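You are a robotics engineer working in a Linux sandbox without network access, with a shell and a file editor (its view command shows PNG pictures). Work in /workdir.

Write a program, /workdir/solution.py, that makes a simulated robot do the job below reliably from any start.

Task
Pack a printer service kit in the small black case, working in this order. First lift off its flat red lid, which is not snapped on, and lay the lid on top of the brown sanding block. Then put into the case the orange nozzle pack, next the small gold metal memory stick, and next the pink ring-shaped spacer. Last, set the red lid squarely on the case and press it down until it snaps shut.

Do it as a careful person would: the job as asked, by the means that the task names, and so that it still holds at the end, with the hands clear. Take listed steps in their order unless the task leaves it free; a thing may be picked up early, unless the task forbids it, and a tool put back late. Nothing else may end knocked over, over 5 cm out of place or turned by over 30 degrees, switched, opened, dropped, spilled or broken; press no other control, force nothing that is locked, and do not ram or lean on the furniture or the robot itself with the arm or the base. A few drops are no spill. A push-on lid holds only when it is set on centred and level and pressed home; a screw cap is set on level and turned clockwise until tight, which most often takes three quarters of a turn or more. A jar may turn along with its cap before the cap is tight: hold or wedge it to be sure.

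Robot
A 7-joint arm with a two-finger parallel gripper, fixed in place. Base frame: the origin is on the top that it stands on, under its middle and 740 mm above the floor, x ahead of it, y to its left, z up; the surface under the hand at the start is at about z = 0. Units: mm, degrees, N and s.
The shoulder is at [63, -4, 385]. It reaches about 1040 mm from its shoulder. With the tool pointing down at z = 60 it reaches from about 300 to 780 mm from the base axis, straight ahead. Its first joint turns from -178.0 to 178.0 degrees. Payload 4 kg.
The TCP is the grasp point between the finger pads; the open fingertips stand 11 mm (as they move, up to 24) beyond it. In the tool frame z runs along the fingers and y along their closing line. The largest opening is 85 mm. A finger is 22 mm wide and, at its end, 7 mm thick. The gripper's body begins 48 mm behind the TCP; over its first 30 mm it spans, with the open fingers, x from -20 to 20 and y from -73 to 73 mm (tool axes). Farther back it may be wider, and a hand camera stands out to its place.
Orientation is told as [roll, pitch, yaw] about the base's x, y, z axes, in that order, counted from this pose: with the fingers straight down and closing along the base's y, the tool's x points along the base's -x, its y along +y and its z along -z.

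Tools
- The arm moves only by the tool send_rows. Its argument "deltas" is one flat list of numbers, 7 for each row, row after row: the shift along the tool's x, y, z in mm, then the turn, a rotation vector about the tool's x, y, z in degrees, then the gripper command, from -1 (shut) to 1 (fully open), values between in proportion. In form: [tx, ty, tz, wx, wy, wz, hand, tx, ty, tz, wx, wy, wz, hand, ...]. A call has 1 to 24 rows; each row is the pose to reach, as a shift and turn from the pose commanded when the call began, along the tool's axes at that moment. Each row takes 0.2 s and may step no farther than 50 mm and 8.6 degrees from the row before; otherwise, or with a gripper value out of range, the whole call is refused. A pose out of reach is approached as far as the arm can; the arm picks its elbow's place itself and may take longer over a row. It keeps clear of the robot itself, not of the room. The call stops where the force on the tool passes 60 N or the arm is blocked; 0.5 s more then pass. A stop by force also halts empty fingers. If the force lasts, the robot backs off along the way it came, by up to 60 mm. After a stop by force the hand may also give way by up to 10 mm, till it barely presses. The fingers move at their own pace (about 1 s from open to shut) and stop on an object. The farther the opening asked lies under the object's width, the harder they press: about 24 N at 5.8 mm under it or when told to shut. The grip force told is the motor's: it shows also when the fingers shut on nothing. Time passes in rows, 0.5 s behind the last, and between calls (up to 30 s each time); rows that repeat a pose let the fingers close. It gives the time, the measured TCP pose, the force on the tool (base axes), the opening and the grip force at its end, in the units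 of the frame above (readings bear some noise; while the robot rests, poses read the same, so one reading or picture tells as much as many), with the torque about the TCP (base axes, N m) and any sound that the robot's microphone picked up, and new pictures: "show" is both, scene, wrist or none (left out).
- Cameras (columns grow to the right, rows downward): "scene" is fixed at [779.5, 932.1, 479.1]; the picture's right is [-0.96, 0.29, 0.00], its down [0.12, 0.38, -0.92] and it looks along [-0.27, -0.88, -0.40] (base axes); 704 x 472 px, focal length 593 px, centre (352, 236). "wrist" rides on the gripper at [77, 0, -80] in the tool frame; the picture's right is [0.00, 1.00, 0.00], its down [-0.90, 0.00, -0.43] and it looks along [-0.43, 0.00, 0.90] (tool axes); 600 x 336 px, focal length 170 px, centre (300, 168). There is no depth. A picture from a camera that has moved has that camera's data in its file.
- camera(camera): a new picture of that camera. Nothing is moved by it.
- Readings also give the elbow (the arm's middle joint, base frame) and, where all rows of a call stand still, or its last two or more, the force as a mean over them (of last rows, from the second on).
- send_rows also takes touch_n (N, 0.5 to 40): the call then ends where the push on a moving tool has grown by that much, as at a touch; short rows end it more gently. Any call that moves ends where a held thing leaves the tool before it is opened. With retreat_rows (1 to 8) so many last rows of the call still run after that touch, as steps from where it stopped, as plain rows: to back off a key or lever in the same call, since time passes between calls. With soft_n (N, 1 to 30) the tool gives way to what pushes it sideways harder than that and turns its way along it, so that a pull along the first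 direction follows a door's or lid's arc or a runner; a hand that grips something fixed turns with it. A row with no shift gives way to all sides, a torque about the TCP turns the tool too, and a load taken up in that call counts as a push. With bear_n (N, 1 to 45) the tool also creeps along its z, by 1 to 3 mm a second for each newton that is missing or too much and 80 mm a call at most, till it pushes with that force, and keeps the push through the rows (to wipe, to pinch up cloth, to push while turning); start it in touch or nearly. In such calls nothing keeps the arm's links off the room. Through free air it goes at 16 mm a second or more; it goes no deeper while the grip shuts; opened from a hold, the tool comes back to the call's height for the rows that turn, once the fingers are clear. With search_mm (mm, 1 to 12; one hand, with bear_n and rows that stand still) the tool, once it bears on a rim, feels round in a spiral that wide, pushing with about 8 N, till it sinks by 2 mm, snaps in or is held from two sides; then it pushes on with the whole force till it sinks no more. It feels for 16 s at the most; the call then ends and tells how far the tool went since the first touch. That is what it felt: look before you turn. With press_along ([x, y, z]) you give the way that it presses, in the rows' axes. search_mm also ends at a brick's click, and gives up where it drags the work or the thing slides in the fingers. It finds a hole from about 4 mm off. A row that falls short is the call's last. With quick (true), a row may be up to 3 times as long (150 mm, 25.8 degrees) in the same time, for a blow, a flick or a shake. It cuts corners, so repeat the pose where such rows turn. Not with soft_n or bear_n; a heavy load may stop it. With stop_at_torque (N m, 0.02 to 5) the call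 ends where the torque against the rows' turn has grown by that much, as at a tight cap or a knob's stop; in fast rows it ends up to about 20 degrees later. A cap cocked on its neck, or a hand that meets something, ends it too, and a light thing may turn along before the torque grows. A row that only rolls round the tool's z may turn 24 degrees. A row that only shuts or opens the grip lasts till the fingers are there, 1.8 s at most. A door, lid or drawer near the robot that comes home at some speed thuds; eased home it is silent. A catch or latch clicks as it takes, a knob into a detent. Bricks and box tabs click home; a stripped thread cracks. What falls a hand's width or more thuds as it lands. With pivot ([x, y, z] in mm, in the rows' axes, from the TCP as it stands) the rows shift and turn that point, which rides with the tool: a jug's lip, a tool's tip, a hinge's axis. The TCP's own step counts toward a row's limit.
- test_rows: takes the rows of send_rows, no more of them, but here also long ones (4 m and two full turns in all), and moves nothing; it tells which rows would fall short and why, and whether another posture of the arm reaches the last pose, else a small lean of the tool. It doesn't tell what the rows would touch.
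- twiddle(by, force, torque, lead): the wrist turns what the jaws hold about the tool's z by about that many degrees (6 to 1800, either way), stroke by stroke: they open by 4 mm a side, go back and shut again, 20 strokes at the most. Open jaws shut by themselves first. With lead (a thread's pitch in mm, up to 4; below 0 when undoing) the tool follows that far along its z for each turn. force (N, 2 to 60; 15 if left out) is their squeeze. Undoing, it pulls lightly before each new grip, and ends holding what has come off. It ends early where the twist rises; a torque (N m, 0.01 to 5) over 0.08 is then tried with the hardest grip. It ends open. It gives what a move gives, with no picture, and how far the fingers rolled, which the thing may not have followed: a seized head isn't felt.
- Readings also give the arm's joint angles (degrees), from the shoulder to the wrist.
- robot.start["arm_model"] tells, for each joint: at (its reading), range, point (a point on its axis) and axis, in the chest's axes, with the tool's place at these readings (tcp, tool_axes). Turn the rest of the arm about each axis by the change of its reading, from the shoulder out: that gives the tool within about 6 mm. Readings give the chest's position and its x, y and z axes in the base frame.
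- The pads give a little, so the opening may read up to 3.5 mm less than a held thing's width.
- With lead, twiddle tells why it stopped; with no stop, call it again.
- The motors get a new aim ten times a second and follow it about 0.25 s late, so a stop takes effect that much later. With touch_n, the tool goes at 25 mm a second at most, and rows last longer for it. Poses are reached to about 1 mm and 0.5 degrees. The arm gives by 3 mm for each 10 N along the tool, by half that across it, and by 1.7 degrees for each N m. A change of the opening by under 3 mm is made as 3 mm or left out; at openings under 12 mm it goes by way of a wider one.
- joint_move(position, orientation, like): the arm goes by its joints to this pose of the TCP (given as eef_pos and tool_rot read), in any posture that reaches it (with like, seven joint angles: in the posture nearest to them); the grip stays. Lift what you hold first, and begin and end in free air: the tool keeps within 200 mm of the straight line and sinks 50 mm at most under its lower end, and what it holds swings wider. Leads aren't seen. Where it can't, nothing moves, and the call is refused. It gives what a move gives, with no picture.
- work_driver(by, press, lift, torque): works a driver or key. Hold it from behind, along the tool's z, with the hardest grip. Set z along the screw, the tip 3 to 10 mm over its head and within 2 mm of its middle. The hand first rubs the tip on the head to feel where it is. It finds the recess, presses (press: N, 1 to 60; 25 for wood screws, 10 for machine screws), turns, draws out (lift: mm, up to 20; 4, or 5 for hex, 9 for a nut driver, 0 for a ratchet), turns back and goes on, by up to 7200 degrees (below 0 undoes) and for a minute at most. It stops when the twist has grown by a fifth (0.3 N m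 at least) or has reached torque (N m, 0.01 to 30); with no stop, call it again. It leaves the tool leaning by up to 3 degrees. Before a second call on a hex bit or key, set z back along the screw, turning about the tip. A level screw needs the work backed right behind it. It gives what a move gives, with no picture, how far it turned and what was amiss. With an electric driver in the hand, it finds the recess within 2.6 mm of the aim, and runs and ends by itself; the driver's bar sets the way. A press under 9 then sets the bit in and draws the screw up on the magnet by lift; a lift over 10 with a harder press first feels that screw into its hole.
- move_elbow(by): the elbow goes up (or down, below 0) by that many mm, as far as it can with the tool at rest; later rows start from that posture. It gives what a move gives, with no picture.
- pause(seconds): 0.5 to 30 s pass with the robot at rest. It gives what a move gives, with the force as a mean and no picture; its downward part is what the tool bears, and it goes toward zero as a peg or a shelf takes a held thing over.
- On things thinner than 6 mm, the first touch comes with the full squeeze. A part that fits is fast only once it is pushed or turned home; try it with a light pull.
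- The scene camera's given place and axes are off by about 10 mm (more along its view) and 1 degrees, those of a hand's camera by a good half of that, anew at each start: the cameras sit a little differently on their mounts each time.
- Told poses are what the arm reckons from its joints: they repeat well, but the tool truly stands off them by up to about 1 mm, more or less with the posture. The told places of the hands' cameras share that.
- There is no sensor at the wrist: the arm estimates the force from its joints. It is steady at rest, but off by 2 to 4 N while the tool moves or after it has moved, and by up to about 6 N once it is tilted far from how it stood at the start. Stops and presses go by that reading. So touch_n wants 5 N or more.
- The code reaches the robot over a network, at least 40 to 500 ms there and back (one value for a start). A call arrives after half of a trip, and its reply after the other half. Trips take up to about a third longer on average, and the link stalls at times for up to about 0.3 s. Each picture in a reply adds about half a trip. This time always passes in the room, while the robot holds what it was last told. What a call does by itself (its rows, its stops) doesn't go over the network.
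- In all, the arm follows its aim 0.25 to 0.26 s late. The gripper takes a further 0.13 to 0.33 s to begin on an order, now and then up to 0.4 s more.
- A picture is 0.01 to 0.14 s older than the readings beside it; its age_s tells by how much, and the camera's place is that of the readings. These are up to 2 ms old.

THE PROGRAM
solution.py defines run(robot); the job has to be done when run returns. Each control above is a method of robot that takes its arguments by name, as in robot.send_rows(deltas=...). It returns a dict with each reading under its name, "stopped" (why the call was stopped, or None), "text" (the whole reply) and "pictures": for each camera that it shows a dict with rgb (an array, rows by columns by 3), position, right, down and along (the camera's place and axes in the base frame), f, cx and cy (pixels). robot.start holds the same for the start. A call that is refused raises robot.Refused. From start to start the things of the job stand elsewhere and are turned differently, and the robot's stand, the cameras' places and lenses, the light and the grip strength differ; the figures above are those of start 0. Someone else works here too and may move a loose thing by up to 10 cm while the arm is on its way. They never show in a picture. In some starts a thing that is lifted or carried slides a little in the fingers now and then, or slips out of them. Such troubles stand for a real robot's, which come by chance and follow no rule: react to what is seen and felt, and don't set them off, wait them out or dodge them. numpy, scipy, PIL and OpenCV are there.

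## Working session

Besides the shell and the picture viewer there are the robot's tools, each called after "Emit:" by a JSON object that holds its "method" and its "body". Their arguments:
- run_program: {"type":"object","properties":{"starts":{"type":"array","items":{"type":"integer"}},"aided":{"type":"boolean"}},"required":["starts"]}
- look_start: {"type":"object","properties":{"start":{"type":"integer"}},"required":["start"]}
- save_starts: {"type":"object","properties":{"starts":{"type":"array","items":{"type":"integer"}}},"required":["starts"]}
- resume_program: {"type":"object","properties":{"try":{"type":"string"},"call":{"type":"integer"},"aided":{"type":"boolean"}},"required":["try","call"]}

Start 0 reads:
time: 0.0
eef_pos: [423.6, 339.7, 314.0]
tool_rot: [0.0, 0.1, -0.1]
ft_force: [0.0, 0.0, 0.0]
torque: [0.0, 0.0, 0.0]
grip_width: 85.0
grasp_force: 0.0
joint angles: [36.0, 30.6, -11.0, 83.4, 6.0, 66.7, 132.0]
elbow: [236.1, 121.0, 748.0]
chest position: [-0.1, -0.0, 384.7]
chest axes: [[1.0, -0.0004, 0.0], [0.0004, 1.0, 0.0], [0.0, 0.0, 1.0]]
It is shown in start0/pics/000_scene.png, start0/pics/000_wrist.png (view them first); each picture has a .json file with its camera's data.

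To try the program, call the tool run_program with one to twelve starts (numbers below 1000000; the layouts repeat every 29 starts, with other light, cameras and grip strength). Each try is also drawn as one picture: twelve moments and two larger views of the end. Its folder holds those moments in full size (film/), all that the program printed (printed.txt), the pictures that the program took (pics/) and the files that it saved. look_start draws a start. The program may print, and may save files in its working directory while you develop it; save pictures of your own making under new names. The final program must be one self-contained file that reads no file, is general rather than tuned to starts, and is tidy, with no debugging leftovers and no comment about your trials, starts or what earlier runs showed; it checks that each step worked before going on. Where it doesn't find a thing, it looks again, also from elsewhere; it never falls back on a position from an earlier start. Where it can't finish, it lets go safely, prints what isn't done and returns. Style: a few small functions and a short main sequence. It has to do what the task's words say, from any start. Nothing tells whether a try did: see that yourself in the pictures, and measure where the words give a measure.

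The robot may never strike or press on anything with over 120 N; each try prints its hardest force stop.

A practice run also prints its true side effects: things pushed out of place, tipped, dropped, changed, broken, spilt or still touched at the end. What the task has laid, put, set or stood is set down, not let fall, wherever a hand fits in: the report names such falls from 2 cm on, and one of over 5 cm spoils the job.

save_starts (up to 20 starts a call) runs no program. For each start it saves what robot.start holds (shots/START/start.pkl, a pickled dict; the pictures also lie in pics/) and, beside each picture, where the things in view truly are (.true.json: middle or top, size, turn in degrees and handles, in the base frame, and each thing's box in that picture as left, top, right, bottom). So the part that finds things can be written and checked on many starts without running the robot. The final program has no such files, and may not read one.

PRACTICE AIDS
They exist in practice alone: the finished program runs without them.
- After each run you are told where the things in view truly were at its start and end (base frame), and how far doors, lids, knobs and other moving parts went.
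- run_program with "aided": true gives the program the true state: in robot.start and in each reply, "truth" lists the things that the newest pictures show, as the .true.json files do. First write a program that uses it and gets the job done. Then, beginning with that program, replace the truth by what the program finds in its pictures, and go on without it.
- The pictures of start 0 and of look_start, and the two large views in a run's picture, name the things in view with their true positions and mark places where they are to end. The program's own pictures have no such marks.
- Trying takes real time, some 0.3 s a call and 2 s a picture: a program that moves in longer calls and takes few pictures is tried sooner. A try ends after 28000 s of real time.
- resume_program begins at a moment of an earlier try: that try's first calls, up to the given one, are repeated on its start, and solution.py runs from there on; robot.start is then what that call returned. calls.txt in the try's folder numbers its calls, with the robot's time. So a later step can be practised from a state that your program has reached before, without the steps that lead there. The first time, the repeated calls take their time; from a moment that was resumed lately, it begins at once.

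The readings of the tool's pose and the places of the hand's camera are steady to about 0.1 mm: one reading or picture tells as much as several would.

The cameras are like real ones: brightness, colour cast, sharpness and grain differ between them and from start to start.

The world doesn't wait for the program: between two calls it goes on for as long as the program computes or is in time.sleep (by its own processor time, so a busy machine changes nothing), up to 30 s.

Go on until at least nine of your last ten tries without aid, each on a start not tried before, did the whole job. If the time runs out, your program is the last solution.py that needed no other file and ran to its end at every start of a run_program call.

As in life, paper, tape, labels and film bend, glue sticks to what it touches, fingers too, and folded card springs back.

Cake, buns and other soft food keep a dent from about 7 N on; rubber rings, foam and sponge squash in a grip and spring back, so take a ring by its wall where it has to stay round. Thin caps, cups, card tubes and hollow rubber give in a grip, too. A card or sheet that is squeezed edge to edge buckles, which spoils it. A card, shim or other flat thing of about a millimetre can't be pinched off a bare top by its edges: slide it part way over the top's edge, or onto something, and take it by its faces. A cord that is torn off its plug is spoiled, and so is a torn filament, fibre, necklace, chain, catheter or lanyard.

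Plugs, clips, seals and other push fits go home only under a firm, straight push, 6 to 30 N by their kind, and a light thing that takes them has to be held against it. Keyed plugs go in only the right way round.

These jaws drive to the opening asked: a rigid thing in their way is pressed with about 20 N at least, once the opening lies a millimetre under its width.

```bash
cd /workdir && ls -laR . | head -50 && cat start0/pics/*.json && nproc && free -g && python3 -c "import numpy, scipy, cv2, PIL; print(numpy.__version__, scipy.__version__, cv2.__version__, PIL.__version__)"; python3 --version
```

```text
.:
total 16
drwxr-xr-x  4 agent agent 4096 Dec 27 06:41 .
drwxr-xr-x 22 root  root  4096 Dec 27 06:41 ..
drwxr-xr-x  2 agent agent 4096 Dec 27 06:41 pics
drwxr-xr-x  3 agent agent 4096 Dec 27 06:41 start0

./pics:
total 8
drwxr-xr-x 2 agent agent 4096 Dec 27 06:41 .
drwxr-xr-x 4 agent agent 4096 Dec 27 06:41 ..

./start0:
total 12
drwxr-xr-x 3 agent agent 4096 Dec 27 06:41 .
drwxr-xr-x 4 agent agent 4096 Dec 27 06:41 ..
drwxr-xr-x 2 agent agent 4096 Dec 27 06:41 pics

./start0/pics:
total 652
drwxr-xr-x 2 agent agent   4096 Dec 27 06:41 .
drwxr-xr-x 3 agent agent   4096 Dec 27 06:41 ..
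-rw-r--r-- 1 agent agent    194 Jan  1  1970 000_scene.json
-rw-r--r-- 1 agent agent 399339 Jan  1  1970 000_scene.png
-rw-r--r-- 1 agent agent    193 Jan  1  1970 000_wrist.json
-rw-r--r-- 1 agent agent 247195 Jan  1  1970 000_wrist.png
{"position": [779.5, 932.1, 479.1], "right": [-0.956, 0.2932, 0.0], "down": [0.1163, 0.3793, -0.9179], "along": [-0.2692, -0.8776, -0.3968], "f": 592.6, "cx": 352.0, "cy": 236.0, "age_s": 0.041}{"position": [346.6, 339.6, 393.3], "right": [0.0015, 1.0, 0.0005], "down": [0.9036, -0.0016, 0.4283], "along": [0.4283, -0.0002, -0.9036], "f": 170.1, "cx": 300.0, "cy": 168.0, "age_s": 0.043}2
               total        used        free      shared  buff/cache   available
Mem:               3           0           3           0           0           3
Swap:              0           0           0
2.3.5 1.16.1 4.12.0 12.3.0
Python 3.13.15
```

View /workdir/start0/pics/000_scene.png

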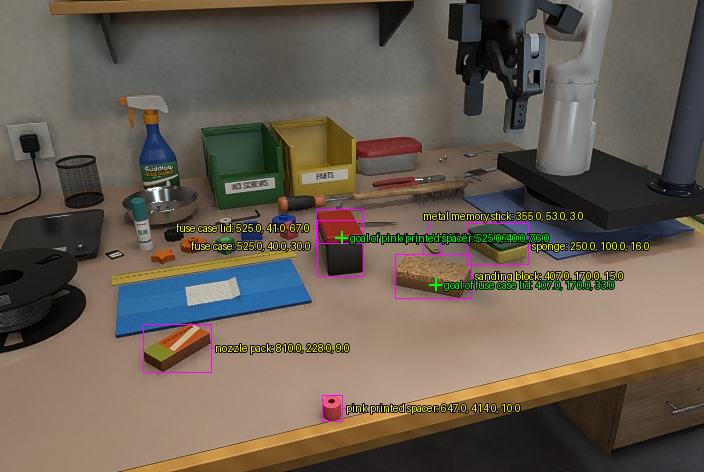

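View /workdir/start0/pics/000_wrist.png

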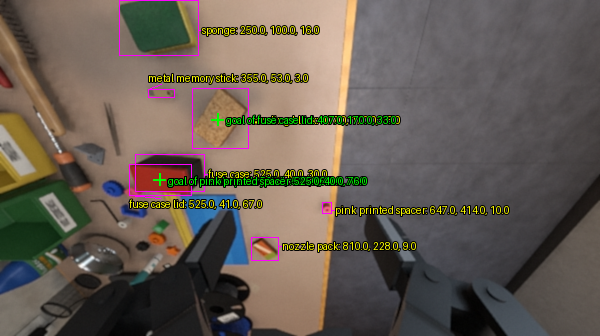

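Emit:
{"method": "save_starts", "body": {"starts": [0,1,2,3,4,5,6,7,8,9,10,11,12,13,14,15,16,17,18,19]}}

```text
shots/0: start.pkl, pics/000_scene.true.json, pics/000_wrist.true.json
shots/1: start.pkl, pics/000_scene.true.json, pics/000_wrist.true.json
shots/2: start.pkl, pics/000_scene.true.json, pics/000_wrist.true.json
shots/3: start.pkl, pics/000_scene.true.json, pics/000_wrist.true.json
shots/4: start.pkl, pics/000_scene.true.json, pics/000_wrist.true.json
shots/5: start.pkl, pics/000_scene.true.json, pics/000_wrist.true.json
shots/6: start.pkl, pics/000_scene.true.json, pics/000_wrist.true.json
shots/7: start.pkl, pics/000_scene.true.json, pics/000_wrist.true.json
shots/8: start.pkl, pics/000_scene.true.json, pics/000_wrist.true.json
shots/9: start.pkl, pics/000_scene.true.json, pics/000_wrist.true.json
shots/10: start.pkl, pics/000_scene.true.json, pics/000_wrist.true.json
shots/11: start.pkl, pics/000_scene.true.json, pics/000_wrist.true.json
shots/12: start.pkl, pics/000_scene.true.json, pics/000_wrist.true.json
shots/13: start.pkl, pics/000_scene.true.json, pics/000_wrist.true.json
shots/14: start.pkl, pics/000_scene.true.json, pics/000_wrist.true.json
shots/15: start.pkl, pics/000_scene.true.json, pics/000_wrist.true.json
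shots/16: start.pkl, pics/000_scene.true.json, pics/000_wrist.true.json
shots/17: start.pkl, pics/000_scene.true.json, pics/000_wrist.true.json
shots/18: start.pkl, pics/000_scene.true.json, pics/000_wrist.true.json
shots/19: start.pkl, pics/000_scene.true.json, pics/000_wrist.true.json
```

```bash
cd /workdir && ls -R shots/0 && cat shots/0/pics/000_scene.true.json && echo && cat shots/0/pics/000_wrist.true.json && python3 -c "
import pickle
d=pickle.load(open('shots/0/start.pkl','rb'))
for k,v in d.items():
    if k=='pictures':
        for c,p in v.items(): print(c,{a:(b if a!='rgb' else b.shape) for a,b in p.items()})
    else: print(k,v)
"; pip list 2>/dev/null
```

```text
shots/0:
pics
start.pkl

shots/0/pics:
000_scene.json
000_scene.png
000_scene.true.json
000_wrist.json
000_wrist.png
000_wrist.true.json
{"time_s": 0.0, "things": [{"name": "fuse case lid", "centre": [525.0, 41.0, 67.0], "size": [112.0, 62.0, 12.0], "yaw": 84.0, "tilt": 0, "foot_top_z": [61.0, 73.0], "box": [316, 209, 363, 243]}, {"name": "sanding block", "centre": [407.0, 170.0, 15.0], "size": [110.0, 62.0, 30.0], "yaw": 138.0, "tilt": 0, "foot_top_z": [0.0, 30.0], "box": [395, 254, 471, 298]}, {"name": "nozzle pack", "centre": [810.0, 228.0, 9.0], "size": [80.0, 40.0, 18.0], "yaw": 35.0, "tilt": 0, "foot_top_z": [0.0, 18.0], "box": [143, 324, 211, 372]}, {"name": "fuse case", "centre": [525.0, 40.0, 30.0], "size": [110.0, 60.0, 60.0], "yaw": 84.0, "tilt": 0, "foot_top_z": [0.0, 60.0], "box": [317, 220, 363, 276]}, {"name": "metal memory stick", "centre": [355.0, 53.0, 3.0], "size": [50.0, 16.0, 6.0], "yaw": -91.0, "tilt": 0, "foot_top_z": [0.0, 6.0], "box": [423, 240, 440, 254]}, {"name": "pink printed spacer", "centre": [647.0, 414.0, 10.0], "size": [22.0, 22.0, 20.0], "yaw": -1.0, "tilt": 0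, "foot_top_z": [0.0, 20.0], "box": [322, 395, 342, 421]}, {"name": "sponge", "centre": [250.0, 100.0, 16.0], "corners": [[227.0, 51.0, 29.0], [287.0, 60.0, 3.0], [273.0, 149.0, 3.0], [213.0, 140.0, 3.0]], "top_z": 32.0, "box": [467, 223, 528, 264]}]}
{"time_s": 0.0, "things": [{"name": "fuse case lid", "centre": [525.0, 41.0, 67.0], "size": [112.0, 62.0, 12.0], "yaw": 84.0, "tilt": 0, "foot_top_z": [61.0, 73.0], "box": [129, 164, 191, 195]}, {"name": "sanding block", "centre": [407.0, 170.0, 15.0], "size": [110.0, 62.0, 30.0], "yaw": 138.0, "tilt": 0, "foot_top_z": [0.0, 30.0], "box": [192, 88, 248, 148]}, {"name": "nozzle pack", "centre": [810.0, 228.0, 9.0], "size": [80.0, 40.0, 18.0], "yaw": 35.0, "tilt": 0, "foot_top_z": [0.0, 18.0], "box": [251, 237, 278, 260]}, {"name": "fuse case", "centre": [525.0, 40.0, 30.0], "size": [110.0, 60.0, 60.0], "yaw": 84.0, "tilt": 0, "foot_top_z": [0.0, 60.0], "box": [135, 154, 204, 191]}, {"name": "metal memory stick", "centre": [355.0, 53.0, 3.0], "size": [50.0, 16.0, 6.0], "yaw": -91.0, "tilt": 0, "foot_top_z": [0.0, 6.0], "box": [148, 89, 174, 97]}, {"name": "pink printed spacer", "centre": [647.0, 414.0, 10.0], "size": [22.0, 22.0, 20.0], "yaw": -1.0, "tilt": 0, "foot_top_z": [0.0, 20.0], "box": [322, 202, 331, 213]}, {"name": "sponge", "centre": [250.0, 100.0, 16.0], "corners": [[227.0, 51.0, 29.0], [287.0, 60.0, 3.0], [273.0, 149.0, 3.0], [213.0, 140.0, 3.0]], "top_z": 32.0, "box": [119, 0, 198, 55]}]}stopped None
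text time: 0.0
eef_pos: [423.6, 339.7, 314.0]
tool_rot: [0.0, 0.1, -0.1]
ft_force: [0.0, 0.0, 0.0]
torque: [0.0, 0.0, 0.0]
grip_width: 85.0
grasp_force: 0.0
joint angles: [36.0, 30.6, -11.0, 83.4, 6.0, 66.7, 132.0]
elbow: [236.1, 121.0, 748.0]
chest position: [-0.1, -0.0, 384.7]
chest axes: [[1.0, -0.0004, 0.0], [0.0004, 1.0, 0.0], [0.0, 0.0, 1.0]]
time 0.0
eef_pos [423.6, 339.7, 314.0]
tool_rot [0.0, 0.1, -0.1]
ft_force [0.0, 0.0, 0.0]
torque [0.0, 0.0, 0.0]
grip_width 85.0
grasp_force 0.0
joint angles [36.0, 30.6, -11.0, 83.4, 6.0, 66.7, 132.0]
elbow [236.1, 121.0, 748.0]
chest position [-0.1, -0.0, 384.7]
chest axes [[1.0, -0.0004, 0.0], [0.0004, 1.0, 0.0], [0.0, 0.0, 1.0]]
scene {'position': array([779.5, 932.1, 479.1]), 'right': array([-0.956 ,  0.2932,  0.    ]), 'down': array([ 0.1163,  0.3793, -0.9179]), 'along': array([-0.2692, -0.8776, -0.3968]), 'f': 592.6, 'cx': 352.0, 'cy': 236.0, 'age_s': 0.041, 'rgb': (472, 704, 3)}
wrist {'position': array([346.6, 339.6, 393.3]), 'right': array([1.5e-03, 1.0e+00, 5.0e-04]), 'down': array([ 0.9036, -0.0016,  0.4283]), 'along': array([ 4.283e-01, -2.000e-04, -9.036e-01]), 'f': 170.1, 'cx': 300.0, 'cy': 168.0, 'age_s': 0.043, 'rgb': (336, 600, 3)}
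arm_model {'at': [36.04, 30.6, -11.03, 83.36, 6.05, 66.66, 131.96], 'range': [[-175.0, 175.0], [-126.0, 126.0], [-175.0, 175.0], [2.0, 145.0], [-175.0, 175.0], [-117.0, 117.0], [-175.0, 175.0]], 'point': [[60.0, 0.0, -128.3], [63.2, -4.3, 0.0], [153.5, 53.5, 181.1], [235.6, 121.0, 362.8], [359.1, 267.6, 280.7], [424.0, 339.9, 238.7], [423.7, 340.1, 71.3]], 'axis': [[0.0, 0.0, 1.0], [-0.5884, 0.8086, 0.0], [-0.4116, -0.2995, -0.8607], [-0.7107, 0.6967, 0.0974], [-0.6143, -0.6821, 0.3967], [-0.7429, 0.6694, 0.0007], [0.001, 0.0, 1.0]], 'slides': [False, False, False, False, False, False, False], 'tcp': [423.6, 340.1, -70.8], 'tool_axes': [[-1.0, 0.0012, 0.001], [0.0012, 1.0, 0.0], [-0.001, 0.0, -1.0]]}
```

Emit:
{"method": "save_starts", "body": {"starts": [20,21,22,23,24,25,26,27,28,29,30,31,32,33,34,35,36,37,38,39]}}

```text
shots/20: start.pkl, pics/000_scene.true.json, pics/000_wrist.true.json
shots/21: start.pkl, pics/000_scene.true.json, pics/000_wrist.true.json
shots/22: start.pkl, pics/000_scene.true.json, pics/000_wrist.true.json
shots/23: start.pkl, pics/000_scene.true.json, pics/000_wrist.true.json
shots/24: start.pkl, pics/000_scene.true.json, pics/000_wrist.true.json
shots/25: start.pkl, pics/000_scene.true.json, pics/000_wrist.true.json
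shots/26: start.pkl, pics/000_scene.true.json, pics/000_wrist.true.json
shots/27: start.pkl, pics/000_scene.true.json, pics/000_wrist.true.json
shots/28: start.pkl, pics/000_scene.true.json, pics/000_wrist.true.json
shots/29: start.pkl, pics/000_scene.true.json, pics/000_wrist.true.json
shots/30: start.pkl, pics/000_scene.true.json, pics/000_wrist.true.json
shots/31: start.pkl, pics/000_scene.true.json, pics/000_wrist.true.json
shots/32: start.pkl, pics/000_scene.true.json, pics/000_wrist.true.json
shots/33: start.pkl, pics/000_scene.true.json, pics/000_wrist.true.json
shots/34: start.pkl, pics/000_scene.true.json, pics/000_wrist.true.json
shots/35: start.pkl, pics/000_scene.true.json, pics/000_wrist.true.json
shots/36: start.pkl, pics/000_scene.true.json, pics/000_wrist.true.json
shots/37: start.pkl, pics/000_scene.true.json, pics/000_wrist.true.json
shots/38: start.pkl, pics/000_scene.true.json, pics/000_wrist.true.json
shots/39: start.pkl, pics/000_scene.true.json, pics/000_wrist.true.json
```

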